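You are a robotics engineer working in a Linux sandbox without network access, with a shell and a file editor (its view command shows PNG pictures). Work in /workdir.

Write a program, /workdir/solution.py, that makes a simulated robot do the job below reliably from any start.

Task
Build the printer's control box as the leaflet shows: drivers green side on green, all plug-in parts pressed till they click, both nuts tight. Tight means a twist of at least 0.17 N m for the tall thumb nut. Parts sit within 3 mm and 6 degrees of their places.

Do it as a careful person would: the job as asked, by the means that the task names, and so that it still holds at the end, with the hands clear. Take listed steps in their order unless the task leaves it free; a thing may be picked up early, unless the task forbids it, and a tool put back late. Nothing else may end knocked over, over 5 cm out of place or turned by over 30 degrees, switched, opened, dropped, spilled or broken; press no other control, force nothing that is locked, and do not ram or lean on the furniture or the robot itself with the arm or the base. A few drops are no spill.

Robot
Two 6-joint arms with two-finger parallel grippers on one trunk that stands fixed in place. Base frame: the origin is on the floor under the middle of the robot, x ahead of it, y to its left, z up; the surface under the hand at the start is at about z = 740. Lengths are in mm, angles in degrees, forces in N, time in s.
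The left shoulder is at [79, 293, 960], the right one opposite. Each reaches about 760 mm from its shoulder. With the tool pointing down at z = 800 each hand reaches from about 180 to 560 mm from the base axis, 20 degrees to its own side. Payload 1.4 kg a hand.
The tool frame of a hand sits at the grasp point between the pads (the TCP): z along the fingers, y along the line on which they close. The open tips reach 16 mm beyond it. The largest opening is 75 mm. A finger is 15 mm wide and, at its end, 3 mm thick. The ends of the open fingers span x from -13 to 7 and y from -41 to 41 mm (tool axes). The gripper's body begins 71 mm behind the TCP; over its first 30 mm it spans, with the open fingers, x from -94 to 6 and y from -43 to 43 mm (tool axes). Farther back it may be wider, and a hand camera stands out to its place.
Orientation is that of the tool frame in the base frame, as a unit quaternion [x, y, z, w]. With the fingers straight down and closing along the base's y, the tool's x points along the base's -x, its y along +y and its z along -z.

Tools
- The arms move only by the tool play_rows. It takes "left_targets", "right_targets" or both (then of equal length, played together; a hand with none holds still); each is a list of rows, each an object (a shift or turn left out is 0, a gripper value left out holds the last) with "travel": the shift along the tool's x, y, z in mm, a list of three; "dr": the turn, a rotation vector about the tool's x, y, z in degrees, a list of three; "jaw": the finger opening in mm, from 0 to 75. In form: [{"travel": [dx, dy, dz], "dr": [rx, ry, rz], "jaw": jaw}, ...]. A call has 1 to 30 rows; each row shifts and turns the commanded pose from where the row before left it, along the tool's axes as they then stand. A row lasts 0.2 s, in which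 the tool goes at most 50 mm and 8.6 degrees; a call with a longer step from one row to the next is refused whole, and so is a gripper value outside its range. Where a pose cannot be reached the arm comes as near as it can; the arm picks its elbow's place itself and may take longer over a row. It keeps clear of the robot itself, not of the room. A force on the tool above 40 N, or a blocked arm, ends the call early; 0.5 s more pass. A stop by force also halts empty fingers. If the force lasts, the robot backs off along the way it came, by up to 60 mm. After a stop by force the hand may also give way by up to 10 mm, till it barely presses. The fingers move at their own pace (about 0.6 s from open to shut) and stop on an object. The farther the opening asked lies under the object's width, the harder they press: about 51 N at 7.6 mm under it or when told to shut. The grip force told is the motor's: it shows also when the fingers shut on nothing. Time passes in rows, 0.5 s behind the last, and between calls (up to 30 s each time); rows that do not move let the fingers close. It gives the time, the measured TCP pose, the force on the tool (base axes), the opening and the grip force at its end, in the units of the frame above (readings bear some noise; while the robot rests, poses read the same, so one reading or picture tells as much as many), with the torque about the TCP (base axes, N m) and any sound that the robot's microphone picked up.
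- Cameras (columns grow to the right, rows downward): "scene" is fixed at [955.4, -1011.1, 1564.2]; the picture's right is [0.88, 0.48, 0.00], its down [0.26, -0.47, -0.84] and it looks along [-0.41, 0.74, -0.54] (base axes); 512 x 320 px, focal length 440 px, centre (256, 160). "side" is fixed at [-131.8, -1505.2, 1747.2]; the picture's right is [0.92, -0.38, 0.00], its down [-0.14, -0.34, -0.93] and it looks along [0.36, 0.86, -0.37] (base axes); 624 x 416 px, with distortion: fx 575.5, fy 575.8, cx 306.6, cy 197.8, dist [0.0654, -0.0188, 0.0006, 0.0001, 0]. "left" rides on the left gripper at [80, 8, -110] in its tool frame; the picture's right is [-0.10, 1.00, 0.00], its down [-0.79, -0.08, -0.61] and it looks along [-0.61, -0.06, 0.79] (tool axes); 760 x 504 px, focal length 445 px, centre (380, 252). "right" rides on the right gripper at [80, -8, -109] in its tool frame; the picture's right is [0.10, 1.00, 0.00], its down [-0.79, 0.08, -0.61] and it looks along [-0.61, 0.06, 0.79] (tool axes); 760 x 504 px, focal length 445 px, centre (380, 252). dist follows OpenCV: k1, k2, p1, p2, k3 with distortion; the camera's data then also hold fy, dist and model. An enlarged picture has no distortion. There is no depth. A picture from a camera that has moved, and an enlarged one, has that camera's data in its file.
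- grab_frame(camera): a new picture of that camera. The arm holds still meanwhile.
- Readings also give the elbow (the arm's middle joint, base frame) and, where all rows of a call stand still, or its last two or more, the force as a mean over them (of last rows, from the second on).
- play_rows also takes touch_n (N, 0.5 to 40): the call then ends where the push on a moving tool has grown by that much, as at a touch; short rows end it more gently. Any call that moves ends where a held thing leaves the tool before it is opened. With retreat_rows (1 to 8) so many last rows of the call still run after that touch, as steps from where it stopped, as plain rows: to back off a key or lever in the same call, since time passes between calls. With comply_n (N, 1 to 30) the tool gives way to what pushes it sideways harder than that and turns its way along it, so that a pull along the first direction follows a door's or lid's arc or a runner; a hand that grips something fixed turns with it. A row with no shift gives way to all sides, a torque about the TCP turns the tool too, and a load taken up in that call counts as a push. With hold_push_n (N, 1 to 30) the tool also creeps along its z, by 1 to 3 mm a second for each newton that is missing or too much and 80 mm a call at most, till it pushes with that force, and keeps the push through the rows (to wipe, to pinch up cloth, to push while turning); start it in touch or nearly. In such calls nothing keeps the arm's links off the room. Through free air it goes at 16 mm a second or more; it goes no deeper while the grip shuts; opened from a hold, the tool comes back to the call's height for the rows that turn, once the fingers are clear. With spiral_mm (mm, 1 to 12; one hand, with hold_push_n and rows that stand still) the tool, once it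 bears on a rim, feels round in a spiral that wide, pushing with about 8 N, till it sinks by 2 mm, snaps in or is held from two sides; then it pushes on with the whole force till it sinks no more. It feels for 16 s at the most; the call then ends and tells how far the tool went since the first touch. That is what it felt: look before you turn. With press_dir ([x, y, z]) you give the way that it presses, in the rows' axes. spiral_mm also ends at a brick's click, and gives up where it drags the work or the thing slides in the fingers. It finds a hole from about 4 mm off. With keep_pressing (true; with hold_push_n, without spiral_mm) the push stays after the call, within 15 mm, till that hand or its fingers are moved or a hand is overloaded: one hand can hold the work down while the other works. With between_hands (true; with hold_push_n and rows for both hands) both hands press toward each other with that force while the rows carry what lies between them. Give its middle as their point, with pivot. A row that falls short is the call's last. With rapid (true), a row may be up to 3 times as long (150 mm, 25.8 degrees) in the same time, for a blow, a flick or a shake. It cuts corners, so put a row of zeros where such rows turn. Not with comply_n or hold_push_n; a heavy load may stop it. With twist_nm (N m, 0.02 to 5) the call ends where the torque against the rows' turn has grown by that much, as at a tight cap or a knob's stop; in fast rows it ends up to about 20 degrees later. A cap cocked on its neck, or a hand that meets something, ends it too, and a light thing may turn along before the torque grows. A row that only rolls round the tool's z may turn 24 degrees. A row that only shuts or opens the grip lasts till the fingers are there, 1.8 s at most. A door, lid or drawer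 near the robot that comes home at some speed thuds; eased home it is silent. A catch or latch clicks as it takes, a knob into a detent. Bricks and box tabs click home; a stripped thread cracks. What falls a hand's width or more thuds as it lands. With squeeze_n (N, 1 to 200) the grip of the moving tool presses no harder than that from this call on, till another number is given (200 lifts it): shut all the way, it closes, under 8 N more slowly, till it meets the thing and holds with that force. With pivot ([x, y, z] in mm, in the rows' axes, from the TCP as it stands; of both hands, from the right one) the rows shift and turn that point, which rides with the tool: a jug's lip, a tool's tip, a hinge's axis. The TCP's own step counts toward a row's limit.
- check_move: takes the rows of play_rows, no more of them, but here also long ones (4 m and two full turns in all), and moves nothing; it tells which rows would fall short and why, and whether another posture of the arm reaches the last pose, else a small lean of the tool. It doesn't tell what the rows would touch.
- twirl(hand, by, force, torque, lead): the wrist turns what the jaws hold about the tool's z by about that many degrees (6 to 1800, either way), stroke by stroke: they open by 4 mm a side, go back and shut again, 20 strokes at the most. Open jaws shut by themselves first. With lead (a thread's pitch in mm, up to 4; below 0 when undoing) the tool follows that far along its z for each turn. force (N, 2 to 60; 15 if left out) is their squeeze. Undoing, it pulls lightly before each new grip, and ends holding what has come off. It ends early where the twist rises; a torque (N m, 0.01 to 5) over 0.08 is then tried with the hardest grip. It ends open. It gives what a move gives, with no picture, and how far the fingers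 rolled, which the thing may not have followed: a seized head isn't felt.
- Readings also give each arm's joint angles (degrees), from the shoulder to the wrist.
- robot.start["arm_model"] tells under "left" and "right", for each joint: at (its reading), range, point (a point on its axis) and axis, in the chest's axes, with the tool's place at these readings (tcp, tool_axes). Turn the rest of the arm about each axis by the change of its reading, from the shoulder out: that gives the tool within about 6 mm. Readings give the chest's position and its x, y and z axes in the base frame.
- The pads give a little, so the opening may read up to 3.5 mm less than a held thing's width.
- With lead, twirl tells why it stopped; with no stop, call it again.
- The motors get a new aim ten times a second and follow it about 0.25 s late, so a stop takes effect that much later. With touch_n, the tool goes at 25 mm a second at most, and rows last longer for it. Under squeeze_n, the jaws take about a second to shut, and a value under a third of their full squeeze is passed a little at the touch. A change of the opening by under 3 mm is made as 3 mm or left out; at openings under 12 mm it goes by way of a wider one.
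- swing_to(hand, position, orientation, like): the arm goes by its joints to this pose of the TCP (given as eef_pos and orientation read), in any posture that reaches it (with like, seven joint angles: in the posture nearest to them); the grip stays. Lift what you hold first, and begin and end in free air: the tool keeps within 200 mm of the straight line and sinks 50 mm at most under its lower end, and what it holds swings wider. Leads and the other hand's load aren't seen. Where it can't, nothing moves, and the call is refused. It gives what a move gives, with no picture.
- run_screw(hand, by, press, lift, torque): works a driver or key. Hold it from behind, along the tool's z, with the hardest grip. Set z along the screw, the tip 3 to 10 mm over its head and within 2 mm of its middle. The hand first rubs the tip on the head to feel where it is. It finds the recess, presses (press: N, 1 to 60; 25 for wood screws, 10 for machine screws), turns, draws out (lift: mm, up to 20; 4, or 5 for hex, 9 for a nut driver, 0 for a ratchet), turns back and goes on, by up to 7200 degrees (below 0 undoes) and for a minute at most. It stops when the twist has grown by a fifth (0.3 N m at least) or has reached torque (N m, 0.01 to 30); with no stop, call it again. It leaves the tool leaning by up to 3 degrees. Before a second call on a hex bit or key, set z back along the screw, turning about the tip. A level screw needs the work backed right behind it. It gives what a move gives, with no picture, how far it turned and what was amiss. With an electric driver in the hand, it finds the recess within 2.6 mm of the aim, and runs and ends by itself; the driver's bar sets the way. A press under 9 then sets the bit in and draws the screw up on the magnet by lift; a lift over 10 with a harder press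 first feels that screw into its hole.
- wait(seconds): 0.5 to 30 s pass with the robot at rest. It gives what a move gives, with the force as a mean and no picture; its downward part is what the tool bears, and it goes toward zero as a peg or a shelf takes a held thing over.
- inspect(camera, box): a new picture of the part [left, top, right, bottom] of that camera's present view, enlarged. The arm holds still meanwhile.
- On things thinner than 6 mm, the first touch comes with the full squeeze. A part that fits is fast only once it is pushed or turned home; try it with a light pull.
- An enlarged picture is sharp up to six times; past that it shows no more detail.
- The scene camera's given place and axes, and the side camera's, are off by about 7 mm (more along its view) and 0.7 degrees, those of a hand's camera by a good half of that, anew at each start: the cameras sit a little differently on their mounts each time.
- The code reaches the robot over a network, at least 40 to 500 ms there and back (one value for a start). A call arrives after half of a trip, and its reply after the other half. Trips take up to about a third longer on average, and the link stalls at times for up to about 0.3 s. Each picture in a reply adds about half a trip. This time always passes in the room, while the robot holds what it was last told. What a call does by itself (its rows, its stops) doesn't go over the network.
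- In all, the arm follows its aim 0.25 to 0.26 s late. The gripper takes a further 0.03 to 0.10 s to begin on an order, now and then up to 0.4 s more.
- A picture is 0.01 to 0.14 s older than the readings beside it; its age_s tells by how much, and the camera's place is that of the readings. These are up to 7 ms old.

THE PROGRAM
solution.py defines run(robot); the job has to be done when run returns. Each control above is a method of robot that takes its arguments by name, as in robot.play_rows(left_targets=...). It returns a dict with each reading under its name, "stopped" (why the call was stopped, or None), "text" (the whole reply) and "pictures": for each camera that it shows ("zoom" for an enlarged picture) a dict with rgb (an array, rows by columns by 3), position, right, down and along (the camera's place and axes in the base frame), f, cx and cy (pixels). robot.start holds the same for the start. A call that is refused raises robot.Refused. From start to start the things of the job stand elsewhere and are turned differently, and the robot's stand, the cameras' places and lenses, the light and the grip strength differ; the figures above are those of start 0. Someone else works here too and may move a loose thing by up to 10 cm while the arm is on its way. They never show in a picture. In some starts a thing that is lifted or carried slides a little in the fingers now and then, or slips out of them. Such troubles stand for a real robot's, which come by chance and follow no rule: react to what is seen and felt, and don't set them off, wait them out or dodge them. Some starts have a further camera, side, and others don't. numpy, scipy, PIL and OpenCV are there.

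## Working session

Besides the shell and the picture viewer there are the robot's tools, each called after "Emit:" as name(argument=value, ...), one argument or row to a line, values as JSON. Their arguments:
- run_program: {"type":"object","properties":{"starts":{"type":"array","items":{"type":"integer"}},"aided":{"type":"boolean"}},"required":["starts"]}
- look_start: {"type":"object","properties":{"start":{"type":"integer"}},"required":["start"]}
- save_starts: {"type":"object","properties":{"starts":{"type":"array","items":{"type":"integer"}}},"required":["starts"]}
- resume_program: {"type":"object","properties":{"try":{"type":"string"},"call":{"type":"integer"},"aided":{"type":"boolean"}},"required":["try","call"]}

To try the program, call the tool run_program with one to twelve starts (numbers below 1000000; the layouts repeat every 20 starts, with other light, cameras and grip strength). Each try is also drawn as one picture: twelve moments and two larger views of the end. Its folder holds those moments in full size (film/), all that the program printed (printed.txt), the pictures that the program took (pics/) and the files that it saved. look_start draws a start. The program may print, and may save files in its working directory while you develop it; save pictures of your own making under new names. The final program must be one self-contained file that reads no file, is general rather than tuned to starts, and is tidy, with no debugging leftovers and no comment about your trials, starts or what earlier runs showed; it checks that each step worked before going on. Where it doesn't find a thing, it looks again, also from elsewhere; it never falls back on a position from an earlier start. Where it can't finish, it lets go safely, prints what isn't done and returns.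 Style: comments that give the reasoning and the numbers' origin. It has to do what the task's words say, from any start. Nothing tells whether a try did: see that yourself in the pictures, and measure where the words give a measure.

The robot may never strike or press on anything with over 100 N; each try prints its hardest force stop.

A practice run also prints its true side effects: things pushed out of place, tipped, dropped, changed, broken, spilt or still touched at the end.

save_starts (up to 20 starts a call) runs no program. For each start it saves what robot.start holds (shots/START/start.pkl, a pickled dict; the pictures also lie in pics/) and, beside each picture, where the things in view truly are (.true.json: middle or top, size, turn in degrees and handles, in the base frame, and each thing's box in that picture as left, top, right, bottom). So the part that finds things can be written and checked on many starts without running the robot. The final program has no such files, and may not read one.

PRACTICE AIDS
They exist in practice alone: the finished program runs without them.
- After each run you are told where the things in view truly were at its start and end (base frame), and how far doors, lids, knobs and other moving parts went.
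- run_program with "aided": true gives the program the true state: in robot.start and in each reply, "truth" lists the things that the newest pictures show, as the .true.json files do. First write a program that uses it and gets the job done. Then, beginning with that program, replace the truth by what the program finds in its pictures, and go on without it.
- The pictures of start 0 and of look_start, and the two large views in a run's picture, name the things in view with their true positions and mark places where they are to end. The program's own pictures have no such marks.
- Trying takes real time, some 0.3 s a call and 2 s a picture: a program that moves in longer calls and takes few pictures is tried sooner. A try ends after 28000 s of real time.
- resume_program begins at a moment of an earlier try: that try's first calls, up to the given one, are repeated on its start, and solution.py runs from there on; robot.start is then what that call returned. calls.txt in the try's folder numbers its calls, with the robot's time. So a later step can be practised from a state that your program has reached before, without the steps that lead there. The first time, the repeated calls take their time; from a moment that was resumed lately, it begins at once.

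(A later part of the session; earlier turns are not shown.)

```bash
cd /workdir && cat src/10_*.py src/20_*.py src/50_*.py
```

```text
import functools
import itertools

import cv2
import numpy as np
from numpy.linalg import inv, norm
from scipy.optimize import least_squares
from scipy.spatial import ConvexHull
from scipy.spatial.transform import Rotation


# ---------------------------------------------------------------------------
# Poses: 4 x 4 matrices, millimetres and degrees
# ---------------------------------------------------------------------------

X, Y, Z = np.eye(3)


def unit(v):
    return np.asarray(v, float) / max(norm(v), 1e-9)


def turn(vector):
    """Rotation matrix of a rotation vector."""
    return cv2.Rodrigues(np.radians(np.asarray(vector, float)))[0]


def turn_of(R):
    """Rotation vector of a rotation matrix or pose."""
    return Rotation.from_matrix(R[:3, :3]).as_rotvec(degrees=True)


def pose(R=None, at=(0, 0, 0)):
    T = np.eye(4)
    if R is not None:
        T[:3, :3] = R[:3, :3]
    T[:3, 3] = at
    return T


def shift(at):
    return pose(None, at)


def spin(vector):
    return pose(turn(vector))


def carry(T, points):
    return np.asarray(points, float) @ T[:3, :3].T + T[:3, 3]


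def angle(a, b):
    return np.degrees(np.arccos(np.clip(unit(a) @ unit(b), -1, 1)))


def align(a, b):
    """The smallest rotation that takes direction a to direction b."""
    return turn(unit(np.cross(a, b)) * angle(a, b))


def heading(v):
    return np.degrees(np.arctan2(v[1], v[0]))


def blend(A, B, share):
    """The pose that lies this share of the way from A to B."""
    return pose(A[:3, :3] @ turn(share * turn_of(inv(A) @ B)),
                A[:3, 3] + share * (B[:3, 3] - A[:3, 3]))


def gap(A, B):
    """Distance and angle between two poses."""
    return norm(A[:3, 3] - B[:3, 3]), norm(turn_of(inv(A) @ B))


# ---------------------------------------------------------------------------
# Kinematics
# ---------------------------------------------------------------------------

TABLE = 740
DOWN = np.diag([-1.0, 1.0, -1.0])


class Arm:
    """One arm, with the lengths and ranges of robot.start["arm_model"]; side is 1 (left) or -1.

    The readings miss the true pose by some degrees. That is taken as an offset in each joint
    and a shift of the arm's foot, which calibrate() finds from pictures.
    """

    SHOULDER, UPPER, FORE, KINK, WRIST = 20, 264, 245, 60, 74
    TOOL = np.array([44, 0, 166.3])
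    # The elbow stays 10 degrees short of straight and the fifth joint 10 short of its ends,
    # since the tool is hard to steer there.
    LOW = np.array([-148, -88, 24, -88, 12, -118])
    HIGH = np.array([173, 118, 175, 88, 168, 118])

    def __init__(self, side):
        self.side, self.foot = side, np.array([60, 300 * side, 960.0])
        self.offsets, self.foot_shift = np.zeros(6), np.zeros(3)

    def forward(self, q):
        """The pose that is read at these joint angles."""
        R, at = np.eye(3), self.foot
        for vector, link in ((-self.side * q[0] * Z, self.SHOULDER * X), (q[1] * Y, self.UPPER * Z),
                             ((q[2] - 90) * Y, self.FORE * X + self.KINK * Z), (q[3] * Y, self.WRIST * X)):
            R = R @ turn(vector)
            at = at + R @ link
        R = R @ turn(self.side * (q[4] - 90) * Z) @ turn(-self.side * q[5] * X) @ turn(90 * Y)
        return pose(R, at + R @ self.TOOL)

    def inverse(self, T):
        """Joint angles for a read pose, or a stack of them; beyond reach the elbow comes out straight."""
        wrist = T[..., :3, 3] - T[..., :3, :3] @ self.TOOL - self.foot
        swing = np.arctan2(wrist[..., 1], wrist[..., 0])
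        out = np.stack([np.cos(swing), np.sin(swing), 0 * swing], -1)
        y, z = (((v * out).sum(-1), (v * np.cross(Z, out)).sum(-1), v[..., 2])
                for v in (T[..., :3, 1], T[..., :3, 2]))
        yaw = np.arcsin(np.clip(z[1], -1, 1))
        pitch = (np.arctan2(-z[2], z[0]) + np.pi / 2) % (2 * np.pi) - np.pi / 2
        cos, sin = np.cos(pitch), np.sin(pitch)
        roll = np.arctan2(sin * y[0] + cos * y[2], np.cos(yaw) * y[1] - np.sin(yaw) * (cos * y[0] - sin * y[2]))
        far = (wrist * out).sum(-1) - self.SHOULDER - self.WRIST * cos
        high = wrist[..., 2] + self.WRIST * sin
        a, b, c = self.UPPER, np.hypot(self.FORE, self.KINK), np.hypot(far, high)
        lean = np.arctan2(far, high) - np.arccos(np.clip((a * a + c * c - b * b) / (2 * a * c), -1, 1))
        bend = np.arccos(np.clip((c * c - a * a - b * b) / (2 * a * b), -1, 1)) + np.arctan2(self.KINK, self.FORE)
        return np.degrees(np.stack([-self.side * swing, lean, bend, pitch - lean - bend + np.pi / 2,
                                    np.pi / 2 + self.side * yaw, -self.side * roll], -1))

    def true_pose(self, q):
        return shift(self.foot_shift) @ self.forward(q + self.offsets)

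    def joints(self, T):
        """The joint readings at which the tool truly has pose T."""
        return self.inverse(shift(-self.foot_shift) @ T) - self.offsets

    def nearest(self, T):
        return np.clip(self.joints(T), self.LOW - [0, 0, 6, 0, 6, 0], self.HIGH + [0, 0, 0, 0, 6, 0])

    def room(self, T):
        """How many degrees the tightest joint has left at this true pose; below 0 it is out of reach."""
        q = self.joints(T)
        return np.minimum(q - self.LOW, self.HIGH - q).min(-1)


def calibrate(sightings):
    """Fit both arms' errors to sightings (arm, joints, pose in the tool's frame) of one resting thing.

    Returns how far (mm) each sighting then lies from the others.
    """
    arms = list(dict.fromkeys(arm for arm, _, _ in sightings))
    arm, q, seen = sightings[0]
    start = arm.true_pose(q) @ seen

    def misses(x):
        thing, rows, doubts = start @ shift(x[:3]) @ spin(x[3:6]), [], []
        for arm, values in zip(arms, x[6:].reshape(-1, 9)):
            arm.offsets, arm.foot_shift = values[:6], values[6:]
            # The light wrist joints err most, and with the tool down the TCP is read within some mm.
            plain = pose(DOWN, arm.foot + [350, -100 * arm.side, -160])
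            doubts += [arm.offsets / [1, 1, 1, 4, 4, 4], (arm.true_pose(arm.inverse(plain)) - plain)[:3, 3] / 4]
        for arm, q, seen in sightings:
            off = inv(thing) @ arm.true_pose(q) @ seen
            rows.append(np.r_[off[:3, 3] / 1.2, turn_of(off) / 0.4])
        return np.concatenate(rows + doubts)

    x = least_squares(misses, np.zeros(6 + 9 * len(arms))).x
    x = least_squares(misses, x, loss='cauchy', f_scale=2).x
    return 1.2 * norm(misses(x)[:6 * len(sightings)].reshape(-1, 6)[:, :3], axis=1)


# ---------------------------------------------------------------------------
# The gripper and the parts. Sizes that the task doesn't give are measured in enlarged pictures.
# ---------------------------------------------------------------------------

TIP = 16
# A finger's cross sections: z, least x, and the inner and outer y beyond half the opening.
SECTIONS = [(TIP, -4.8, -0.2, 1.9), (14.8, -6.3, -0.2, 2.4), (7, -13.1, 0, 3.8), (-10, -28, 0.5, 6.8),
            (-34.5, -51, 2.4, 17.2), (-58, -94, 5.6, 27.4), (-71, -94, 5.6, 27.4)]


def finger_solids(opening, play=0):
    """Both fingers in the tool's frame; with play, all that they sweep in opening by that much a side."""
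    rings = [[[x, opening / 2 + y, z] for x in (least, 5.8 if z == TIP else 6.84 + z / 97) for y in (inner, outer + play)]
             for z, least, inner, outer in SECTIONS]
    return [(BLACK, np.vstack(rings[a:b]) * [1, side, 1])
            for side in (1, -1) for a, b in ((0, 3), (2, 4), (3, 5), (4, 7))]


@functools.lru_cache(None)
def fingers(opening):
    """The fingers and their rail, as the cameras see them."""
    return Shape(finger_solids(opening) + [box(BLACK, (-94, 16), 150, (-100, -64))], step=2)


@functools.lru_cache(None)
def gripper(opening, play=0):
    """Fingers, body, wrist and camera, for clearances. Its skin is a cloud of points, each with the
    slack that it needs: an error of aim grows with the distance from the fingertips."""
    solids = finger_solids(opening, play) + [box(BLACK, (-94, 6), 86, (-170, -71)),
                                             box(BLACK, (6, 64), 30, (-135, -100)),
                                             box(BLACK, (62, 98), 46, (-128, -92))]
    shape = Shape(solids, step=50)
    skin = [(a + b) / 2 for _, corners in solids for a, b in itertools.combinations_with_replacement(corners, 2)]
    skin = np.array(skin)
    away = norm(skin - TIP * Z, axis=1) - opening / 2
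    keep = np.unique((skin / (1.5 + 0.15 * away[:, None])).round() * 1000 + (away[:, None] // 12), axis=0,
                     return_index=True)[1]
    shape.skin, shape.slack = skin[keep], 0.08 * np.maximum(away[keep] - 10, 0)
    return shape


class Grasp:
    """The tool's pose in a part's frame, the part's width there, and how far the fingertips overlap it."""

    def __init__(self, T, width, depth=4, cost=0):
        self.T, self.width, self.depth, self.cost = T, width, depth, cost

    def resembles(self, other):
        return abs(self.T[:3, 1] @ other.T[:3, 1]) > 0.8 and gap(self.T, other.T)[1] < 35


class Kind:
    """What is known of one kind of part. In its own frame it stands as it does when built in.

    colours, area  tell its spot in a picture (mm2).
    grips          are (closing axis, width, point between the pads, how far the tips pass it, cost).
    foot, entry    a corner of what has to find its holes, and how high the part rests if that misses.
    twins, mimics  are turns that change nothing, and turns that change little.
    handed         it would go in either way round, but only one is right.
    bulk           is a coarse shape for clearances.
    lean           is how far (degrees) the tool may lean in setting the part in its place.
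    least          is the edge quality that a true fit has at the least; more edges, more chance hits.
    """

    def __init__(self, name, solids, colours, area, grips, foot=(0, 0, 0), entry=0, twins=(), mimics=(),
                 handed=False, bulk=None, lean=33, least=0.25, step=1, upright=False):
        self.name, self.colours, self.area, self.grips = name, colours, area, grips
        self.feet, self.entry = np.array([[x, y, 1] for x in (-1, 1) for y in (-1, 1)]) * foot, entry
        self.twins, self.mimics, self.handed = [np.eye(4), *twins], mimics, handed
        self.lean, self.least = lean, least
        self.shape = Shape(solids, step, upright)
        self.bulk = Shape(bulk or solids, step=3)
        self.templates = Templates(self.shape)
        self.small = bool(self.shape.radius < LARGE)

    def accepts(self, found):
        return found.quality > self.least and found.agreement > 0.48 and found.count > 20

    def grasps(self):
        """Each grip from all sides, 15 degrees apart, where the fingers touch nothing else of the part."""
        found = []
        for (axis, width, point, depth, cost), side, degrees in itertools.product(self.grips, (1, -1), range(0, 360, 15)):
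            along = turn(axis * degrees) @ np.roll(axis, 1)
            T = pose(np.c_[np.cross(side * axis, along), side * axis, along], point) @ shift([-1, 0, depth - TIP])
            hand = gripper(width + 1)
            if min(self.bulk.clearance(carry(T, hand.skin + Z)).min(),
                   hand.clearance(carry(inv(T), self.bulk.points) - Z).min()) > 0:
                found.append(Grasp(T, width, depth, cost))
        return found


def flip(axis, height=0):
    """Half a turn about an axis through (0, 0, height)."""
    return shift(height * Z) @ spin(180 * axis) @ shift(-height * Z)


ROWS = ((-6.35, GREEN), (6.35, BLACK))
BAYS = (-42, -14, 14, 42)
HOLES = list(itertools.product((-59, 59), (-35, 35)))
STUDS = (-86, 86)

# The small parts have their origin where they meet their socket's top.
DRIVER = Kind(
    'motor driver',
    [box(PURPLE, 15.45, 20.3, (2.46, 4.08)), box(BLUE, 12.95, 13.87, (4.1, 6.1))]
    + [box(BLUE, around(2.99 * k, 1), 13.87, (6.1, 16.9)) for k in range(-2, 3)]
    + [box(colour, around(x, 2.75), 20.3, z) for x, colour in ROWS for z in ((0, 2.46), (4.08, 4.64))]
    + [box(GOLD, around(x, 0.73), around(2.54 * (k - 3.5), 0.73), (-6.05, 0)) for x, _ in ROWS for k in range(8)],
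    (BLUE, PURPLE), (40, 2000),
    [(X, 12.95, (0, 0, 12), 4, 0), (Y, 13.87, (0, 0, 12), 4, 0), (X, 15.45, (0, 0, 0), 4.5, 0), (Y, 20.3, (0, 0, 0), 4.5, 0)],
    foot=(6.35, 8.9, -6.05), entry=6.05, mimics=[flip(Z)], handed=True,
    bulk=[box(BLUE, 12.95, 13.87, (4.1, 16.9)), box(PURPLE, 15.45, 20.3, (0, 4.6)), box(GOLD, 13.4, 18.5, (-6.05, 0))])

TERMINAL = Kind(
    'terminal block',
    [box(ORANGE, 21.8, 11.1, (0, 14.05), 0.65),
     (ORANGE, np.vstack([box(0, 20.35, 7.1, (-6.55, 0))[1], box(0, 19.3, 6.05, (-7.55, 0))[1][::2]]))]
    + [box(GREY, around(5.08 * (k - 1.5), 3.44), around(-5.55, 0.2), around(5.53, 5.2)) for k in range(4)]
    + [rod(GREY, 5.08 * (k - 1.5), 0, (3.4, 13.95), (3.4, 14.15), sides=12) for k in range(4)],
    (ORANGE,), (60, 1200),
    [(X, 21.8, (0, 0, 9.5), 4, 0), (Y, 11.1, (0, 0, 9.5), 4, 0), (X, 21.8, (0, 0, 0), 4, 0), (Y, 11.1, (0, 0, 0), 4, 1)],
    foot=(9.7, 3, -7.55), entry=7.55, mimics=[flip(Z), flip(X, 3.25), flip(Y, 3.25)], handed=True,
    bulk=[box(ORANGE, 21.8, 11.1, (0, 14.05)), box(ORANGE, 20.35, 7.1, (-7.55, 0))])

FUSE = Kind(
    'fuse',
    [box(RED, 19, 5, (0, 12.4), 0.4)] + [box(GREY, around(x, 5.3), 0.7, (-6.55, 0)) for x in (-4.68, 4.68)],
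    (RED,), (25, 700),
    [(X, 19, (0, 0, 8), 3, 0), (Y, 5, (0, 0, 8.5), 3.5, 0), (X, 19, (0, 0, 1), 3, 0), (Y, 5, (0, 0, 1), 3, 1),
     (Z, 18.95, (0, 0, 2.9), 3, 12)],
    foot=(7.3, 0, -6.55), entry=6.55, twins=[flip(Z)], mimics=[flip(X, 6.2)],
    bulk=[box(RED, 19, 5, (0, 12.4)), box(GREY, 14.7, 0.7, (-6.55, 0))])

NUT = Kind(
    'thumb nut',
    [rod(GOLD, 0, 0, (13.9, 0), (13.9, 31), sides=24), rod(GREY, 0, 0, (22.6, 31), (22.6, 42), sides=24),
     rod(BLACK, 0, 0, (6.9, 41.9), (6.9, 42.1))],
    (GOLD,), (60, 1000),
    [(axis, width, (0, 0, z), depth, 0) for axis in (X, Y) for width, z, depth in ((13.9, 7, 5), (13.9, 21, 5), (24, 37, 5))],
    entry=9, twins=[spin(degrees * Z) for degrees in range(30, 360, 30)],
    bulk=[rod(GOLD, 0, 0, (13.9, 0), (13.9, 31), sides=12), rod(GREY, 0, 0, (24, 31), (24, 42), sides=12)], lean=9)

# The card has its origin on top of its board. A thin plate on each socket draws the socket's mouth.
SOCKETS = ([(colour, bay + x, 22, 4.2, 22, 2.5, 20.5) for bay in BAYS for x, colour in ROWS]
           + [(ORANGE, -38, -22, 24.2, 11.2, 22.2, 9.2), (BLACK, 38, -17.9, 21.3, 7.3, 16.7, 3.2)])
SOCKET_TOP = 8.5
CARD = Kind(
    'card',
    [box(GREEN, 128, 80, (-1.6, 0))]
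    + [box(colour, around(x, w), around(y, d), (0, SOCKET_TOP - 0.06)) for colour, x, y, w, d, _, _ in SOCKETS]
    + [box(colour, around(x, w), around(y, d), (8.3, SOCKET_TOP)) for colour, x, y, _, _, w, d in SOCKETS]
    + [rod(GREY, bay, 22, (6.1, 4.9), (6.1, 5.2)) for bay in BAYS]
    + [box(BLACK, around(3.14 * k, 1.24), around(-12, 19.7), (0, 15.9)) for k in range(-3, 4)]
    + [rod(GREY, x, y, (4.4, -0.1), (4.4, 0.06), sides=12) for x, y in HOLES],
    (GREEN,), (2500, 20000),
    [(X, 20.1, (0, -12, 9), 4, 0), (Y, 19.7, (0, -12, 9), 4, 3)],
    foot=(59, 35, -1.6), entry=6,
    bulk=[box(GREEN, 128, 80, (-1.6, 0)), box(BLACK, 101, around(22, 22), (0, SOCKET_TOP)),
          box(BLACK, 20.1, around(-12, 19.7), (0, 15.9))]
    + [box(colour, around(x, w), around(y, d), (0, SOCKET_TOP)) for colour, x, y, w, d, _, _ in SOCKETS[-2:]],
    lean=48, least=0.3, step=1.5)

HOOD = Kind(
    'hood',
    [box(TEAL, 144, 96, (0, 33.4)), box(BLACK, 39.3, 39.3, (33.4, 45)), rod(GREY, 0, 0, (11.7, 44.9), (11.7, 45.1))]
    + [rod(TEAL, x, 0, (22.2, 0), (22.2, 6), sides=24) for x in STUDS],
    (TEAL,), (4000, 40000),
    [(axis, 39.3, (0, 0, z), 3, cost + more) for axis, cost in ((X, 0), (Y, 3)) for z, more in ((38.5, 0), (41, 1))],
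    foot=(86, 0, 0), entry=15, twins=[flip(Z)], lean=48, least=0.36, step=2, upright=True)

# The case has its origin on the table, and is known by its yellow bar.
RIM = 14
CASE = Kind(
    'case',
    [box(GREY, 144, 96, (2, 6)), box(GOLD, 60, (-57, -48), (2, 12), 0.4)]
    + [box(GREY, 144, (45 * s, 48 * s), (6, RIM)) for s in (-1, 1)]
    + [box(GREY, (69 * s, 72 * s), 90, (6, RIM)) for s in (-1, 1)]
    + [box(GREY, (72 * s, 98 * s), 24, (2, RIM)) for s in (-1, 1)]
    + [rod(UNKNOWN, x, 0, (6, RIM), (6, 28), (4, 29)) for x in STUDS]
    + [rod(GREY, x, y, (8, 6), (8, 12)) for x, y in HOLES]
    + [rod(GOLD, x, y, (3.15, 12), (3.15, 16.5), (1.5, 18), sides=12) for x, y in HOLES],
    (GOLD,), (200, 1500),
    [(Y, 24, (x, 0, 9), 4, 0) for x in (-88, 88)],
    bulk=[box(BLACK, 144, (-57, 48), (0, RIM)), box(BLACK, 196, 24, (0, RIM))]
    + [box(GREY, around(x, 6), 6, (RIM, 29)) for x in STUDS],
    lean=48, least=0.38, step=1.5, upright=True)

# The leaflet's steps in their order: which part goes on which, and its seat there.
CARD_SEAT, HOOD_SEAT, NUT_SEATS = shift(13.6 * Z), shift(RIM * Z), [shift([x, 0, 6]) for x in STUDS]
STEPS = ([(CARD, CASE, CARD_SEAT)]
         + [(DRIVER, CARD, shift([bay, 22, SOCKET_TOP])) for bay in BAYS]
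         + [(TERMINAL, CARD, shift([-38, -22, SOCKET_TOP])), (FUSE, CARD, shift([38, -17.9, SOCKET_TOP]))]
         + [(HOOD, CASE, HOOD_SEAT)]
         + [(NUT, HOOD, seat) for seat in NUT_SEATS])
```

```bash
cd /workdir && cat src/60_*.py
```

```text
# ---------------------------------------------------------------------------
# A hand: its motions and its camera
# ---------------------------------------------------------------------------

class Trouble(Exception):
    """A step has gone wrong; it may be tried again."""


class Part:
    """A thing that has been found, with its pose in the base frame and the grasps that failed on it."""

    def __init__(self, kind, T):
        self.kind, self.T = kind, T
        self.failed, self.lost, self.votes = [], False, 0

    def vote(self, found, view, blockers):
        """Which way round a part is shows only in a few colours, so all its pictures get a say."""
        if self.kind.handed:
            self.votes += found.agreement - overlay(self.kind.shape, found.T @ flip(Z), view, blockers)[1]
            if self.votes < 0:
                self.votes, found.T = -self.votes, found.T @ flip(Z)

    @property
    def middle(self):
        return carry(self.T, self.kind.shape.middle)

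    @property
    def corners(self):
        return carry(self.T, self.kind.bulk.corners)


class Bench:
    """The robot's latest readings, and what is known of the table."""

    def __init__(self, robot):
        self.robot, self.readings = robot, dict(robot.start)
        self.parts, self.built, self.heard = [], [], ''
        self.random = np.random.default_rng(0)
        self.hands = [Hand(self, 'left', 1), Hand(self, 'right', -1)]
        self.hands[0].other, self.hands[1].other = self.hands[1], self.hands[0]
        # Corners of the ground that is known to be free of tall things: at first that before the robot.
        self.ground = np.array([[100, -600], [100, 600], [480, 0]], float)

    def call(self, control, **arguments):
        try:
            reply = getattr(self.robot, control)(**arguments)
        except self.robot.Refused as refusal:
            raise Trouble(f'{control} was refused: {refusal}')
        self.readings.update(reply)
        self.heard += ''.join(line for line in reply['text'].splitlines() if line.startswith('heard'))
        return reply

    def add(self, part):
        self.parts.append(part)
        self.ground = np.vstack([self.ground, part.corners[:, :2]])

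    def move(self, part, T):
        """Note a part's new pose; what has been built moves as one."""
        change = T @ inv(part.T)
        for other in self.built if part in self.built else [part]:
            other.T = change @ other.T

    def overstep(self, points):
        """How far points pass into the leaflet, which stands behind all parts and leans back by 20 degrees."""
        return (points[..., 0] - 0.36 * (points[..., 2] - TABLE)).max(-1) - self.ground[:, 0].max() - 20


# The tool's attitudes from which the camera is tried: any heading, and leaning up to 40 degrees.
ATTITUDES = np.array([turn(yaw * Z) @ turn(pitch * Y) @ turn(lean * X) @ DOWN for yaw in range(0, 360, 20)
                      for pitch in (-40, -20, 0, 20, 40) for lean in (-20, 0, 20)])


def stack(turns, places):
    poses = np.tile(np.eye(4), (len(turns), 1, 1))
    poses[:, :3, :3], poses[:, :3, 3] = turns, places
    return poses


def carry_each(poses, points):
    return points @ poses[:, :3, :3].transpose(0, 2, 1) + poses[:, None, :3, 3]


class Hand:
    # The lowest point of hand and load travels this far above the table: over the parts and the bin's rim.
    TRAVEL = 95

    def __init__(self, bench, name, side):
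        self.bench, self.name, self.arm = bench, name, Arm(side)
        self.load = self.hold = self.other = None
        self.rest = pose(DOWN, [250, 440 * side, 970])
        picture = bench.readings['pictures'][name]
        axes = Rotation.from_matrix(np.c_[picture['right'], picture['down'], picture['along']]).as_matrix()
        self.mount = inv(self.reading) @ pose(axes, picture['position'])
        self.white, self.f, self.size = white_of(picture['rgb']), picture['f'], np.array(picture['rgb'].shape[1::-1])

    def read(self, what):
        return self.bench.readings[f'{self.name}_{what}']

    @property
    def reading(self):
        return pose(Rotation.from_quat(self.read('orientation')).as_matrix(), self.read('eef_pos'))

    @property
    def q(self):
        """The joints, from the pose: that is told more finely than they are."""
        return self.arm.inverse(self.reading)

    @property
    def T(self):
        return self.arm.true_pose(self.q)

    @property
    def opening(self):
        return self.read('grip_width')

    @property
    def extent(self):
        """The corners of the hand and its load, in the tool's frame."""
        corners = gripper(round(self.opening)).corners
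        return np.vstack([corners, carry(inv(self.hold.T), self.load.kind.bulk.corners)]) if self.load else corners

    # --- Motion

    def act(self, control, **arguments):
        """One call to the robot, after which the load must still be between the fingers."""
        before = self.opening
        reply = self.bench.call(control, **arguments)
        if self.load:
            self.bench.move(self.load, self.T @ inv(self.hold.T))
            if self.opening < before - 1.5:
                raise Trouble(f'the {self.load.kind.name} slipped in the {self.name} hand')
        return reply

    def play(self, rows, **options):
        return self.act('play_rows', **{f'{self.name}_targets': rows}, **options)

    def follow(self, path, pace=35, **options):
        """Move through true poses, at most pace mm a row. A still row at the end lets the soft arm come to rest."""
        rows, here = [], self.reading
        for T in path:
            there = self.arm.forward(self.arm.nearest(T))
            distance, degrees = gap(here, there)
            n = int(max(distance / pace, degrees / 8)) + 1
            poses = [blend(here, there, i / n) for i in range(n + 1)]
            steps = [inv(a) @ b for a, b in zip(poses, poses[1:])]
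            rows += [{'travel': step[:3, 3].tolist(), 'dr': turn_of(step).tolist()} for step in steps]
            here = there
        rows.append({})
        for first in range(0, len(rows), 30):
            stopped = self.play(rows[first:first + 30], **options)['stopped']
            if stopped and 'touch_n' in options:
                return True
            if stopped:
                raise Trouble(f'the {self.name} hand was stopped: {stopped}')
        return False

    def settle(self, T, within=0.6, tries=4, pace=20):
        """Go straight to T. The soft joints leave the tool some millimetres off, so ask again for the rest."""
        for _ in range(tries):
            distance, degrees = gap(self.T, T)
            if distance < within and degrees < 1.2 * within:
                break
            self.follow([T], pace)

    def kept_out(self, T, extent):
        """T, raised to the travelling height and drawn back from the leaflet as far as needed."""
        T = shift(max(0, TABLE + self.TRAVEL - carry(T, extent)[:, 2].min()) * Z) @ T
        return shift(-max(0, self.bench.overstep(carry(T, extent))) * X) @ T

    def travel(self, T):
        """Go anywhere: up, across and down. The TCP goes straight while the wrist turns joint by joint,
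        which never runs into a joint's end. If the other hand is in the way, go round."""
        here, extent = self.T, self.extent
        own, other = gripper(round(self.opening)), gripper(round(self.other.opening))
        best = None
        for via in ([], [T @ shift(-90 * Z)], [self.rest, T @ shift(-90 * Z)]):
            ends, path = [self.kept_out(P, extent) for P in (here, *via, T)], []
            for A, B in zip(ends, ends[1:]):
                a, b = self.arm.nearest(A), self.arm.nearest(B)
                for share in np.linspace(0, 1, int(max(np.abs(b - a).max() / 7, gap(A, B)[0] / 33)) + 2):
                    P = pose(self.arm.true_pose(a + share * (b - a)), blend(A, B, share)[:3, 3])
                    path.append(self.kept_out(P, extent))
            points = carry_each(inv(self.other.T) @ np.array(path), np.vstack([own.skin, extent]))
            clear = other.clearance(points.reshape(-1, 3)).min()
            if best is None or clear > best[0] + 5:
                best = clear, path
            if clear > 25:
                break
        self.follow(best[1] + [T])

    def withdraw(self):
        if gap(self.T, self.rest)[0] > 30:
            self.travel(self.rest)

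    def set_jaws(self, opening):
        """Changes under 3 mm aren't made as asked, so they are left out."""
        if abs(opening - self.opening) >= 3 or opening == 0:
            self.play([{'jaw': float(min(opening, 75))}])

    # --- Camera

    @property
    def eye(self):
        return self.T @ self.mount

    def photo(self):
        return View(self.bench.call('grab_frame', camera=self.name)['pictures'][self.name], self.white)

    def zoom(self, points, margin):
        """An enlarged picture of these points (base frame), with a margin in mm."""
        points = carry(inv(self.eye), points)
        size, f = self.size, self.f
        pixels = points[:, :2] / np.maximum(points[:, 2:], 20) * f + size / 2
        low, high = (np.clip(a, 0, size) for a in (pixels.min(0), pixels.max(0)))
        half = size / 2 * np.clip(((high - low + 2 * margin * f / points[:, 2].mean()) / size).max(), 1 / 6, 1)
        middle = np.clip((low + high) / 2, half, size - half)
        reply = self.bench.call('inspect', camera=self.name, box=np.r_[middle - half, middle + half].tolist())
        return View(reply['pictures']['zoom'], self.white)

    def blockers(self, part=None):
        """What may hide a part from this camera, as (shape, pose in the camera's frame)."""
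        back = inv(self.eye)
        found = [(fingers(round(self.opening)), inv(self.mount))]
        if part and part is self.other.load:
            found.append((fingers(round(self.other.opening)), back @ part.T @ self.other.hold.T))
        return found + [(other.kind.shape, back @ other.T) for other in self.bench.parts if part and other is not part
                        and norm(other.middle - part.middle) < other.kind.shape.radius + part.kind.shape.radius + 40]

    def measure(self, part, reach, doubt, views=None):
        """Correct a part's pose from a picture; reach (mm) and doubt (mm, degrees) say how far off it may be.

        Tells whether the part shows there.
        """
        views, blockers = views or [self.zoom(part.corners, reach + 2)], self.blockers(part)
        if part in self.bench.built:
            doubt = doubt[0], (1, 1, doubt[1])
        found = track(part.kind.shape, inv(self.eye) @ part.T, views, blockers, reach, doubt)
        return self.note(part, found, views[0], blockers)

    def note(self, part, found, view, blockers):
        if not part.kind.accepts(found):
            return False
        part.vote(found, view, blockers)
        self.bench.move(part, self.eye @ found.T)
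        if part is self.load:
            self.hold = Grasp(inv(self.mount @ found.T), self.hold.width, self.hold.depth)
        return True

    def viewpoints(self, target, distance, height=TRAVEL):
        """The safe poses in which the camera looks steeply at target, 15 degrees above its axis, over the fingers."""
        ray = self.mount[:3, :3] @ unit([0, -0.27, 1])
        turns = ATTITUDES[ATTITUDES[:, 2] @ ray < -0.68]
        poses = stack(turns, target - turns @ (self.mount[:3, 3] + distance * ray))
        points = carry_each(poses, self.extent)
        return poses[(self.arm.room(poses) > 6) & (points[..., 2].min(1) > TABLE + height) & (self.bench.overstep(points) < 0)]
```

```bash
cd /workdir && cat src/85_*.py
```

```text
# ---------------------------------------------------------------------------
# Skills: taking, passing, and setting in
# ---------------------------------------------------------------------------

def close_in(hand, part, grasp):
    """Bring the open fingers round a part in steps. After each the part is measured anew by this
    hand's own camera, so the arm's errors drop out."""
    hand.travel(part.T @ grasp.T @ shift(-STANDOFF * Z))
    hand.set_jaws(grasp.width + 2 * PLAY)
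    passed, seen = part is hand.other.load, 0
    for back in (STANDOFF, 24, 9):
        hand.settle(part.T @ grasp.T @ shift(-back * Z), 1.5 if back > 20 else 0.8, tries=2)
        before = part.T
        shows = hand.measure(part, 4 if seen else 14, (3 if seen else 8, 3 if passed or seen else 8))
        seen += shows
        if gap(before, part.T)[1] > 12 or back < STANDOFF and not seen or back < 20 and not shows and seen < 2:
            raise Trouble(f'the {part.kind.name} is not as it was')
    hand.settle(part.T @ grasp.T @ shift(-4 * Z), 0.6, tries=3)
    hand.settle(part.T @ grasp.T, 0.8, tries=2)


def grip(hand, part, grasp):
    """Shut the fingers. The pads give by up to 3.5 mm; they centre the part and line it up."""
    hand.set_jaws(0)
    if not max(grasp.width - 4.5, 0.8) < hand.opening < grasp.width + 2:
        raise Trouble(f'the {hand.name} hand missed the {part.kind.name}')
    T, axis = inv(part.T) @ hand.T @ shift(12 * Z), np.round(grasp.T[:3, 1])
    middle = carry(grasp.T, 12 * Z)
    T = pose(align(T[:3, 1], axis) @ T[:3, :3], T[:3, 3] + axis * ((middle - T[:3, 3]) @ axis))
    hand.load, hand.hold = part, Grasp(T @ shift(-12 * Z), grasp.width, grasp.depth)


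def let_go(hand, opening, back=STANDOFF):
    hand.load = None
    hand.set_jaws(opening)
    hand.follow([hand.T @ shift(-back * Z)], pace=12)


def take(hand, part, grasp):
    """Grip a part that lies or that the other hand holds. If that fails, back off; the part may have moved."""
    try:
        close_in(hand, part, grasp)
        grip(hand, part, grasp)
    except Trouble:
        part.failed.append(grasp)
        part.lost = part is not hand.other.load
        let_go(hand, max(hand.opening, grasp.width) + 2 * PLAY)
        raise


def check_load(hand):
    """Measure how the load sits in the fingers. It may have swung far round, or the light may spoil
    the picture; then look for it in any attitude, and turn the hand a little."""
    part = hand.load
    for _ in range(3):
        view, blockers, back = hand.zoom(part.corners, 12), hand.blockers(part), inv(hand.eye)
        if hand.measure(part, 8, (4, 10), [view]):
            return
        found = recognise(part.kind, view, carry(back, part.middle), None, blockers)
        held = part.kind.bulk.clearance(carry(inv(hand.mount @ found.T), [12 * Z]))[0] < 6
        if held and found.score > 1 and hand.note(part, found, view, blockers):
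            return
        hand.travel(hand.T @ spin(25 * np.sign(hand.q[5]) * hand.arm.side * Z))
    raise Trouble(f'the {part.kind.name} does not show in the {hand.name} hand')


def lift(hand):
    hand.follow([shift(25 * Z) @ hand.T], pace=10)
    hand.follow([hand.kept_out(hand.T, hand.extent)])


def pick(hand, part, grasp):
    hand.other.withdraw()
    take(hand, part, grasp)
    lift(hand)
    check_load(hand)


def hand_over(giver, grasp, T):
    """The giver holds its load out at pose T, and the other hand takes it with this grasp."""
    taker, part = giver.other, giver.load
    taker.withdraw()
    giver.travel(T)
    giver.settle(T, 3, tries=1)
    planned = giver.hold
    check_load(giver)
    if gap(planned.T, giver.hold.T)[1] > 10 or not np.isfinite(pass_costs([giver.hold], [grasp], spare=-1)).all():
        raise Trouble(f'the {part.kind.name} has slid in the {giver.name} hand')
    take(taker, part, grasp)
    let_go(giver, giver.hold.width + 2 * PLAY, STANDOFF + 15)
    giver.withdraw()
    check_load(taker)


def push(hand, force, rows=5):
    """Bear straight down with this force (N); through free air the tool goes about 16 mm a second."""
    stopped = hand.play([{}] * rows, hold_push_n=force, press_dir=(-hand.T[2, :3]).tolist())['stopped']
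    if stopped:
        raise Trouble(f'the {hand.name} hand was stopped: {stopped}')


def release(hand):
    """Let the bent arm relax before opening, lest it spring aside and take the part along."""
    push(hand, 2)
    hand.play([{}] * 5, comply_n=1)
    let_go(hand, hand.hold.width + 2 * PLAY)


def misfit(part, base, seat):
    """How far the part's feet are off their places sideways, and how high the highest of them is."""
    feet = part.kind.feet
    off = carry(inv(base.T @ seat) @ part.T, feet) - feet
    return norm(off[:, :2], axis=1).max(), off[:, 2].max()


def compare(hand, base, seat, reach):
    """Measure the load and what it goes on through the same lens, so that the camera's errors cancel."""
    part, before = hand.load, hand.hold.T
    near = hand.zoom(np.vstack([part.corners, carry(base.T @ seat, part.kind.bulk.corners)]), 4)
    if not hand.measure(part, 4, (2, 4), [near]):
        check_load(hand)
    if gap(before, hand.hold.T)[1] > 15:
        raise Trouble(f'the {part.kind.name} has turned in the {hand.name} hand')
    views = [hand.zoom(base.corners, reach + 2)] + [near] * part.kind.small
    return hand.measure(base, reach, (reach / 2, 2), views)


def insert(hand, base, seat):
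    """Lower the load until its feet are in their holes.

    Each move of the soft arm ends up to a millimetre off, about the play that the feet have, and the
    arm is too soft to slide them sideways. So aim, touch down lightly, and on a miss lift and aim anew.
    """
    part, kind = hand.load, hand.load.kind

    def hover(height):
        return base.T @ seat @ shift((kind.entry + height) * Z) @ hand.hold.T

    hand.other.withdraw()
    hand.travel(hover(32))
    seen = compare(hand, base, seat, 14)
    hand.follow([hover(16)], pace=10)
    seen += compare(hand, base, seat, 6 if seen else 14)
    # A large part may hide the case; that has been measured just before.
    if not seen and kind.small:
        base.lost = True
        raise Trouble(f'the {base.kind.name} is not where it was')
    for peck in range(10):
        hand.follow([hover(7)], pace=10)
        compare(hand, base, seat, 4)
        for height in (5.5, 4.5, 3.5, 3, 3, 3, 3, 3, 3):
            hand.follow([hover(height)], pace=10)
            sideways, high = misfit(part, base, seat)
            L('aim', height, '%.1f' % sideways, off(hand, base, seat))  #D
            if sideways < 0.6 and high < kind.entry + 5.5:
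                break
        push(hand, 4, rows=5 + int(kind.entry / 2))
        compare(hand, base, seat, 4)
        L('peck', peck, kind.name, '%.1f %.1f' % misfit(part, base, seat), off(hand, base, seat), 'votes %.2f' % part.votes)  #D
        if misfit(part, base, seat)[1] < kind.entry - (0.8 if kind is NUT else 2.7):
            return
        hand.follow([shift(8 * Z) @ hand.T], pace=10)
    base.lost = True
    raise Trouble(f'the {kind.name} does not find its place')


def press_home(hand):
    """Push harder and harder, up to the 30 N that the tool allows, until the part clicks."""
    for force in (12, 19, 25, 30, 30):
        if 'snap' in hand.bench.heard:
            break
        push(hand, force)
    if 'snap' not in hand.bench.heard:
        push(hand, 2)
        raise Trouble(f'the {hand.load.kind.name} does not click')


def sits(hand, part, base, seat):
    """Whether the part, let go, shows on its seat: well within the task's 3 mm and 6 degrees."""
    hand.measure(base, 8, (4, 2))
    if not hand.measure(part, 8, (4, 4)):
        return False
    distance, degrees = gap(base.T @ seat, part.T)
    L('sits', part.kind.name, '%.1f %.1f' % (distance, degrees), (inv(base.T @ seat) @ part.T)[:3, 3], turn_of(inv(base.T @ seat) @ part.T))  #D
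    return distance < 2.6 and degrees < (5 if part.kind.small else 2)
```

```bash
cd /workdir && cat src/90_*.py src/80_*.py
```

```text
# ---------------------------------------------------------------------------
# The job
# ---------------------------------------------------------------------------

WANTED = {CASE: 1, CARD: 1, HOOD: 1, DRIVER: 4, TERMINAL: 1, FUSE: 1, NUT: 2}


class Job:
    TRIES = 8

    def __init__(self, robot):
        self.bench, self.done = Bench(robot), 0

    def known(self, kind):
        """The parts of a kind that have been found; if none is loose, look for more first."""
        bench = self.bench
        if all(part in bench.built for part in bench.parts if part.kind is kind):
            survey(bench, {kind: sum(part.kind is kind for part in bench.parts) + 1})
        parts = [part for part in bench.parts if part.kind is kind and part not in bench.built]
        if not parts:
            raise Trouble(f'no {kind.name} is to be found')
        return parts

    def built(self, kind):
        return next(part for part in self.bench.built if part.kind is kind)

    def find_again(self, part):
        """Search for a lost part, first near where it was. The box is told by its uppermost large part."""
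        bench = self.bench
        if part in bench.built:
            part.lost = False
            part = [other for other in bench.built if not other.kind.small][-1]
            part.lost = True
        count = sum(other.kind is part.kind and not other.lost for other in bench.parts)
        if survey(bench, {part.kind: count + 1}, near=part.middle):
            raise Trouble(f'the {part.kind.name} is not to be found again')
        found = bench.parts.pop()
        twin = min(part.kind.twins, key=lambda twin: gap(found.T @ twin, part.T)[1])
        if max(gap(found.T @ twin, part.T)) > 20:
            part.failed = []
        bench.move(part, found.T @ twin)
        part.lost, part.votes = False, found.votes

    def put_aside(self, hand):
        """Set the load down on the freest ground that this hand reaches, and let go."""
        bench, part = self.bench, hand.load
        places = CELLS[(CELLS[:, 0] > 370) & (CELLS[:, 0] < bench.ground[:, 0].max() - 60) & (np.abs(CELLS[:, 1]) < 330)]
        taken = np.vstack([carry(other.T, other.kind.bulk.points) for other in bench.parts if other is not part])
        free = np.minimum(norm(places[:, None, :2] - taken[:, :2], axis=2).min(1), part.kind.shape.radius + 60)
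        turns = ATTITUDES[tilt_of(ATTITUDES) < 25]
        poses = stack(np.tile(turns, (len(places), 1, 1)), np.repeat(places + 40 * Z, len(turns), axis=0))
        tipped = tilt_of(poses @ inv(hand.hold.T) @ flip(X)) * (not part.kind.small)
        T = poses[(reach_cost(hand, poses) + tilt_of(poses) / 5 + tipped - np.repeat(free, len(turns))).argmin()]
        hand.other.withdraw()
        hand.travel(shift((TABLE + 35 - carry(T, hand.extent)[:, 2].min()) * Z) @ T)
        push(hand, 3, rows=25)
        part.lost = True
        release(hand)

    def recover(self):
        """After trouble, make sure of what the hands hold and of where the parts are."""
        for hand in self.bench.hands:
            if hand.load and hand.opening < 0.8:
                hand.load.lost, hand.load = True, None
            if hand.load:
                lift(hand)
                try:
                    check_load(hand)
                except Trouble:
                    self.put_aside(hand)
        for part in [part for part in self.bench.parts if part.lost]:
            if part.lost:
                self.find_again(part)

    def attempt(self, step, *arguments):
        for tries in range(self.TRIES):
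            try:
                if tries or any(part.lost for part in self.bench.parts):
                    self.recover()
                return step(*arguments)
            except Trouble as trouble:
                print(f'Trouble: {trouble}')
                L('TROUBLE', trouble)  #D
        raise Trouble(f'gave up after {self.TRIES} tries')

    def stage_case(self):
        """The hands can point straight down only near the robot. Pull the case there by an ear, if need be."""
        bench = self.bench
        bench.built = bench.built or self.known(CASE)
        case, loads = self.built(CASE), [(self.known(CARD)[0], CARD_SEAT), (self.known(HOOD)[0], HOOD_SEAT)]
        for moves in range(3):
            options = case_options(bench, case, loads)
            move, work, hand, i, goal = min(options, key=lambda option: option[0] * (1 + 2 * moves) + option[1])
            L('stage', options[0][1], move, work, hand and hand.name, goal[:3, 3], heading(goal[:3, 0]))  #D
            if hand is None:
                return
            hand.other.withdraw()
            take(hand, case, Grasp(pick_options(hand, case)[1][i], CASE.grasps[i].width))
            start, held = case.T, inv(case.T) @ hand.T
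            goal = shift((start - goal)[2, 3] * Z) @ goal
            n = int(max(gap(start, goal)[0] / 12, gap(start, goal)[1] / 4)) + 1
            way = [blend(start, goal, (k + 1) / n) for k in range(n)]
            try:
                hand.follow([T @ held for T in way], pace=20)
                hand.settle(goal @ held, 4, tries=1)
                hand.play([{}] * 5, comply_n=1)
            finally:
                # Whatever lay close to the way may have been pushed along.
                for part in bench.parts:
                    part.lost |= min(CASE.bulk.clearance(carry(inv(T), part.corners)).min() for T in way) < 15
                case.lost = True
                let_go(hand, 50)
            self.recover()

    def rehearse(self, hand, base, T):
        """A large part will hide the case. So measure that now, with the empty hand just over pose T."""
        hand.other.withdraw()
        hand.travel(shift(40 * Z) @ T)
        hand.set_jaws(75)
        inner = self.bench.built[1:2]
        if not all(hand.measure(part, 14, (8, 3)) for part in inner or [base]):
            base.lost = True
            raise Trouble(f'the {base.kind.name} is not where it was')
        hand.measure(base, 3, (2, 1))

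    def pick_best(self, kind, base, seat):
        """Pick the part, hand and grasp that lead to the seat most easily."""
        bench, options = self.bench, []
        for part in self.known(kind):
            to_go = costs_to_go(bench, part, base.T @ seat)
            for hand in bench.hands:
                costs, poses = pick_options(hand, part)
                i = (costs + to_go[hand]).argmin()
                options.append((costs[i] + to_go[hand][i], hand, part, Grasp(poses[i], kind.grasps[i].width)))
        cost, hand, part, grasp = min(options, key=lambda option: option[0])
        if not np.isfinite(cost):
            part.lost = True
            raise Trouble(f'no way shows to take the {kind.name}')
        L('pick', kind.name, '%.1f' % cost, hand.name, part.middle, desc(grasp))  #D
        if not kind.small:
            twin = finish_options(hand, part, [grasp], base.T @ seat)[1][0]
            self.rehearse(hand, base, base.T @ seat @ twin @ grasp.T)
        pick(hand, part, grasp)
        return hand

    def fetch(self, kind, base, seat):
        """Get a part into a hand, held so that it can be set in. Returns the hand, and the seat as the part fits it."""
        bench = self.bench
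        hand = next((hand for hand in bench.hands if hand.load), None) or self.pick_best(kind, base, seat)
        part = hand.load
        for _ in range(5):
            costs, twins = finish_options(hand, part, [hand.hold], base.T @ seat)
            onward = np.full(1, np.inf)
            if kind.small:
                onward = pass_costs([hand.hold], kind.grasps)[0] + costs_to_go(bench, part, base.T @ seat)[hand.other]
                onward += [6 * sum(map(grasp.resembles, part.failed)) for grasp in kind.grasps]
            L('holding', desc(hand.hold), 'finish %.1f onward %.1f' % (costs[0], onward.min()))  #D
            if np.isfinite(costs[0]) and costs[0] <= onward.min():
                return hand, seat @ twins[0]
            poses, options = meeting_poses(hand), [(np.inf, None, None)]
            for i in np.argsort(onward)[:min(16, np.isfinite(onward).sum())]:
                cost, T = meeting(hand, poses, inv(hand.hold.T) @ kind.grasps[i].T)
                options.append((onward[i] + cost, kind.grasps[i], T))
            cost, grasp, T = min(options, key=lambda option: option[0])
            if grasp is None:
                break
            L('pass %.1f' % cost, desc(grasp), T[:3, 3], T[:3, 2] * 100)  #D
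            hand_over(hand, grasp, T)
            hand = hand.other
        self.put_aside(hand)
        raise Trouble(f'the {kind.name} could not be turned in the hands')

    def install(self, kind, base_kind, seat):
        bench, base = self.bench, self.built(base_kind)
        hand, seat = self.fetch(kind, base, seat)
        checkpoint(self, 'holding ' + kind.name)  #D
        part, bench.heard = hand.load, ''
        insert(hand, base, seat)
        checkpoint(self, 'inserted ' + kind.name)  #D
        if kind is NUT:
            screw_on(hand)
        elif kind.small:
            press_home(hand)
        release(hand)
        if not sits(hand, part, base, seat) and not kind.small:
            part.lost = True
            raise Trouble(f'the {kind.name} does not sit in its place')
        part.T = base.T @ seat
        bench.built.append(part)

    def build(self):
        if not self.bench.built:  #D
            self.attempt(calibrate_on_card, self.bench)
            self.attempt(survey, self.bench, WANTED)
            checkpoint(self, 'surveyed')  #D
            self.attempt(self.stage_case)
            checkpoint(self, 'staged')  #D
        for step in STEPS[self.done:]:
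            self.attempt(self.install, *step)
            self.done += 1
            checkpoint(self, 'done %d' % self.done)  #D


# ---------------------------------------------------------------------------
# Planning: which hand takes a part how, and how it is turned by passing it from hand to hand.
# Costs are on one scale, on which a handover counts 10; what can't be done costs infinity.
# ---------------------------------------------------------------------------

# The fingers come up to a part this far from it on each side, and look first from this far back.
PLAY, STANDOFF = 4, 45


def over(values, limit):
    return np.maximum(values - limit, 0)


def reach_cost(hand, *stacks):
    """The cost of being in each of several poses: near a joint's end the soft arm falls short."""
    room = np.min([hand.arm.room(poses) for poses in stacks], axis=0)
    return np.where(room > 2, 0.04 * over(14, room) ** 2, np.inf)


def tilt_of(poses):
    return np.degrees(np.arccos(np.clip(-poses[..., 2, 2], -1, 1)))


def crowding(bench, part, T, width):
    """The cost of the hand's nearness, at pose T, to the other parts, the leaflet and unknown ground."""
    hand = gripper(round(width), PLAY)
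    skin, least = carry(T, hand.skin), 10
    for other in bench.parts:
        if other is not part and norm(other.middle - T[:3, 3]) < other.kind.shape.radius + 110:
            bulk, back = other.kind.bulk, inv(other.T)
            least = min(least, (bulk.clearance(carry(back, skin)) - hand.slack).min(),
                        hand.clearance(carry(inv(T) @ other.T, bulk.points)).min())
    if bench.overstep(skin) > 10:
        return np.inf
    sides = ConvexHull(bench.ground).equations
    beyond = (skin[skin[:, 2] < TABLE + Hand.TRAVEL, :2] @ sides[:, :2].T + sides[:, 2]).max(initial=0)
    return over(3.5, least) ** 2 + 0.2 * over(beyond, 15) + 0.3 * over(bench.overstep(skin), -10)


def pick_options(hand, part):
    """For each grasp of a lying part, its cost and the tool's pose in the part's frame.

    The hand may lean sideways a little, since the part lines up with the pads as they shut,
    and may stay higher to keep the fingertips above whatever the part lies on.
    """
    grasps, floor = part.kind.grasps, part.corners[:, 2].min()
    costs, chosen = np.full(len(grasps), np.inf), [None] * len(grasps)
    for skew in (0, -8, 8, -16, 16):
        poses = part.T @ np.array([grasp.T for grasp in grasps]) @ shift(12 * Z) @ spin(skew * X) @ shift(-12 * Z)
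        lift = np.array([over(floor + 0.7, carry(T, gripper(round(grasp.width), PLAY).corners)[:, 2].min())
                         for T, grasp in zip(poses, grasps)])
        poses[:, 2, 3] += lift
        rough = (reach_cost(hand, poses, poses @ shift(-STANDOFF * Z)) + (tilt_of(poses) / 22) ** 2
                 + (skew / 6) ** 2 + 0.6 * lift ** 2 + [grasp.cost for grasp in grasps])
        for i, grasp in enumerate(grasps):
            if rough[i] < costs[i] and lift[i] < grasp.depth + 1 and tilt_of(poses[i]) < 55:
                cost = (rough[i] + crowding(hand.bench, part, poses[i], grasp.width)
                        + 8 * sum(map(grasp.resembles, part.failed)))
                if cost < costs[i]:
                    costs[i], chosen[i] = cost, inv(part.T) @ poses[i]
    return costs, chosen


def finish_options(hand, part, grasps, seat, check=True):
    """For each grasp, the cost of setting the part on its seat with it, and the best of the part's twins."""
    kind, costs = part.kind, []
    for twin in kind.twins:
        poses = seat @ twin @ np.array([grasp.T for grasp in grasps])
        stacks = [poses, shift(30 * Z) @ poses]
        if kind is NUT:
            stacks += [poses @ spin(degrees * Z) for degrees in (-45, 45)]
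        cost = reach_cost(hand, *stacks) + (tilt_of(poses) / kind.lean) ** 2 * 9 + [grasp.cost for grasp in grasps]
        cost[tilt_of(poses) > kind.lean] = np.inf
        for i in np.flatnonzero(np.isfinite(cost) & check):
            near = crowding(hand.bench, part, poses[i], grasps[i].width)
            cost[i] += near if near < 9 else np.inf
        costs.append(cost)
    return np.min(costs, axis=0), [kind.twins[i] for i in np.argmin(costs, axis=0)]


def pass_costs(gives, takes, spare=0.8):
    """The cost of passing a part from each of some grasps to each of others: the hands must not touch."""
    def nearest(these, those):
        hands = [gripper(round(grasp.width), PLAY) for grasp in those]
        skin = np.vstack([carry(grasp.T, hand.skin) for grasp, hand in zip(those, hands)])
        slack, first = np.concatenate([hand.slack for hand in hands]), np.cumsum([0] + [len(h.skin) for h in hands[:-1]])
        return np.array([np.minimum.reduceat(gripper(round(g.width), PLAY).clearance(carry(inv(g.T), skin)) - slack, first)
                         for g in these])

    least = nearest(gives, takes)
    least = np.minimum(least, (least if gives is takes else nearest(takes, gives)).T)
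    # The wrists can't bend far enough for the hands to face each other squarely.
    a, b = (np.array([grasp.T[:3, 2] for grasp in grasps]) for grasps in (gives, takes))
    apart = np.degrees(np.arccos(np.clip(a @ b.T, -1, 1)))
    cost = 10 + 1.5 * over(4, least) ** 2 + 0.4 * over(apart, 150) + [grasp.cost for grasp in takes]
    return np.where((least > spare) & (apart < 167), cost, np.inf)


@functools.lru_cache(None)
def pass_table(kind):
    return pass_costs(kind.grasps, kind.grasps)


def meeting_poses(giver):
    """Poses in which a hand can hold a part out to the other, midway between them and well over the table."""
    places = np.random.default_rng(0).uniform([340, -90, 870], [450, 90, 1010], (12000, 3))
    poses = stack(Rotation.random(len(places), random_state=0).as_matrix(), places)
    poses = poses[poses[:, 1, 2] * giver.arm.side < 0.2]
    return poses[np.isfinite(meeting_cost(giver, poses))]


def meeting_cost(hand, poses):
    cost = reach_cost(hand, poses, poses @ shift(-STANDOFF * Z)) + 4 * over(poses[:, 1, 2] * hand.arm.side, -0.3)
    fine = np.flatnonzero(np.isfinite(cost))
    points = carry_each(poses[fine], gripper(30).corners)
    cost[fine[(points[..., 2].min(1) < TABLE + Hand.TRAVEL) | (hand.bench.overstep(points) > 0)]] = np.inf
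    return cost


def meeting(giver, poses, relative):
    """The best of the giver's poses for a taker that stands so relative to it: low, lest a part falls far,
    and away from the table's near edge."""
    cost = (meeting_cost(giver, poses) + meeting_cost(giver.other, poses @ relative)
            + (poses[:, 2, 3] - 870) / 70 + (450 - poses[:, 0, 3]) / 70)
    return cost.min(), poses[cost.argmin()]


def costs_to_go(bench, part, seat):
    """For each hand and grasp, the cost from there to the seat, by three handovers at most."""
    finish = {hand: finish_options(hand, part, part.kind.grasps, seat)[0] for hand in bench.hands}
    costs = finish
    for _ in range(3 * part.kind.small):
        costs = {hand: np.minimum(finish[hand], (pass_table(part.kind) + costs[hand.other]).min(1)) for hand in bench.hands}
    return costs


def case_options(bench, case, loads):
    """Where the case may be pulled to, as (cost of the move, cost of the work there, hand, grasp, pose).

    It only goes toward the robot, along the lane in which it stands, and may be turned. loads are
    the large parts that are still to be put on, with their seats. The plug-in parts need no
    reckoning: where a hand can turn both nuts, it reaches the sockets between them.
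    """
    picks = {(hand, part): pick_options(hand, part)[0] for hand in bench.hands for part in [case] + [p for p, _ in loads]}
    nut = Part(NUT, None)

    def work(T):
        cost = sum(weight * min((picks[hand, part] + finish_options(hand, part, part.kind.grasps, T @ seat, False)[0]).min()
                                for hand in bench.hands).clip(0, 60) for weight, (part, seat) in zip((2, 1), loads))
        axial = [grasp for grasp in NUT.grasps if tilt_of(grasp.T) < 1][:1]
        return cost + sum(min(finish_options(hand, nut, axial, T @ HOOD_SEAT @ seat, False)[0][0]
                              for hand in bench.hands).clip(0, 30) for seat in NUT_SEATS)

    def shoving(way):
        points = np.vstack([part.corners for part in bench.parts if part not in bench.built])
        least = min(CASE.bulk.clearance(carry(inv(T), points * [1, 1, 0] + (TABLE + 7) * Z)).min() for T in way)
        return min(0.7 * over(22, least), 20)

    options, (x, y, z) = [(0, work(case.T), None, None, case.T)], case.T[:3, 3]
    grasps = np.array([grasp.T for grasp in CASE.grasps])
    # At x = 390 it still stands wholly on a table whose edge may be as far out as 310.
    for goal_x, yaw in itertools.product({min(x, 390), min(x, 420), min(x, 450)}, range(-180, 180, 15)):
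        goal = pose(turn(yaw * Z) @ case.T[:3, :3], [goal_x, y, z])
        way = [blend(case.T, goal, share) for share in np.linspace(0.1, 1, 10)]
        costs = {hand: picks[hand, case] + reach_cost(hand, *(T @ grasps for T in way)) for hand in bench.hands}
        hand = min(costs, key=lambda hand: costs[hand].min())
        options.append((3 + costs[hand].min() + abs(yaw) / 45 + shoving(way), work(goal), hand, costs[hand].argmin(), goal))
    return options
```

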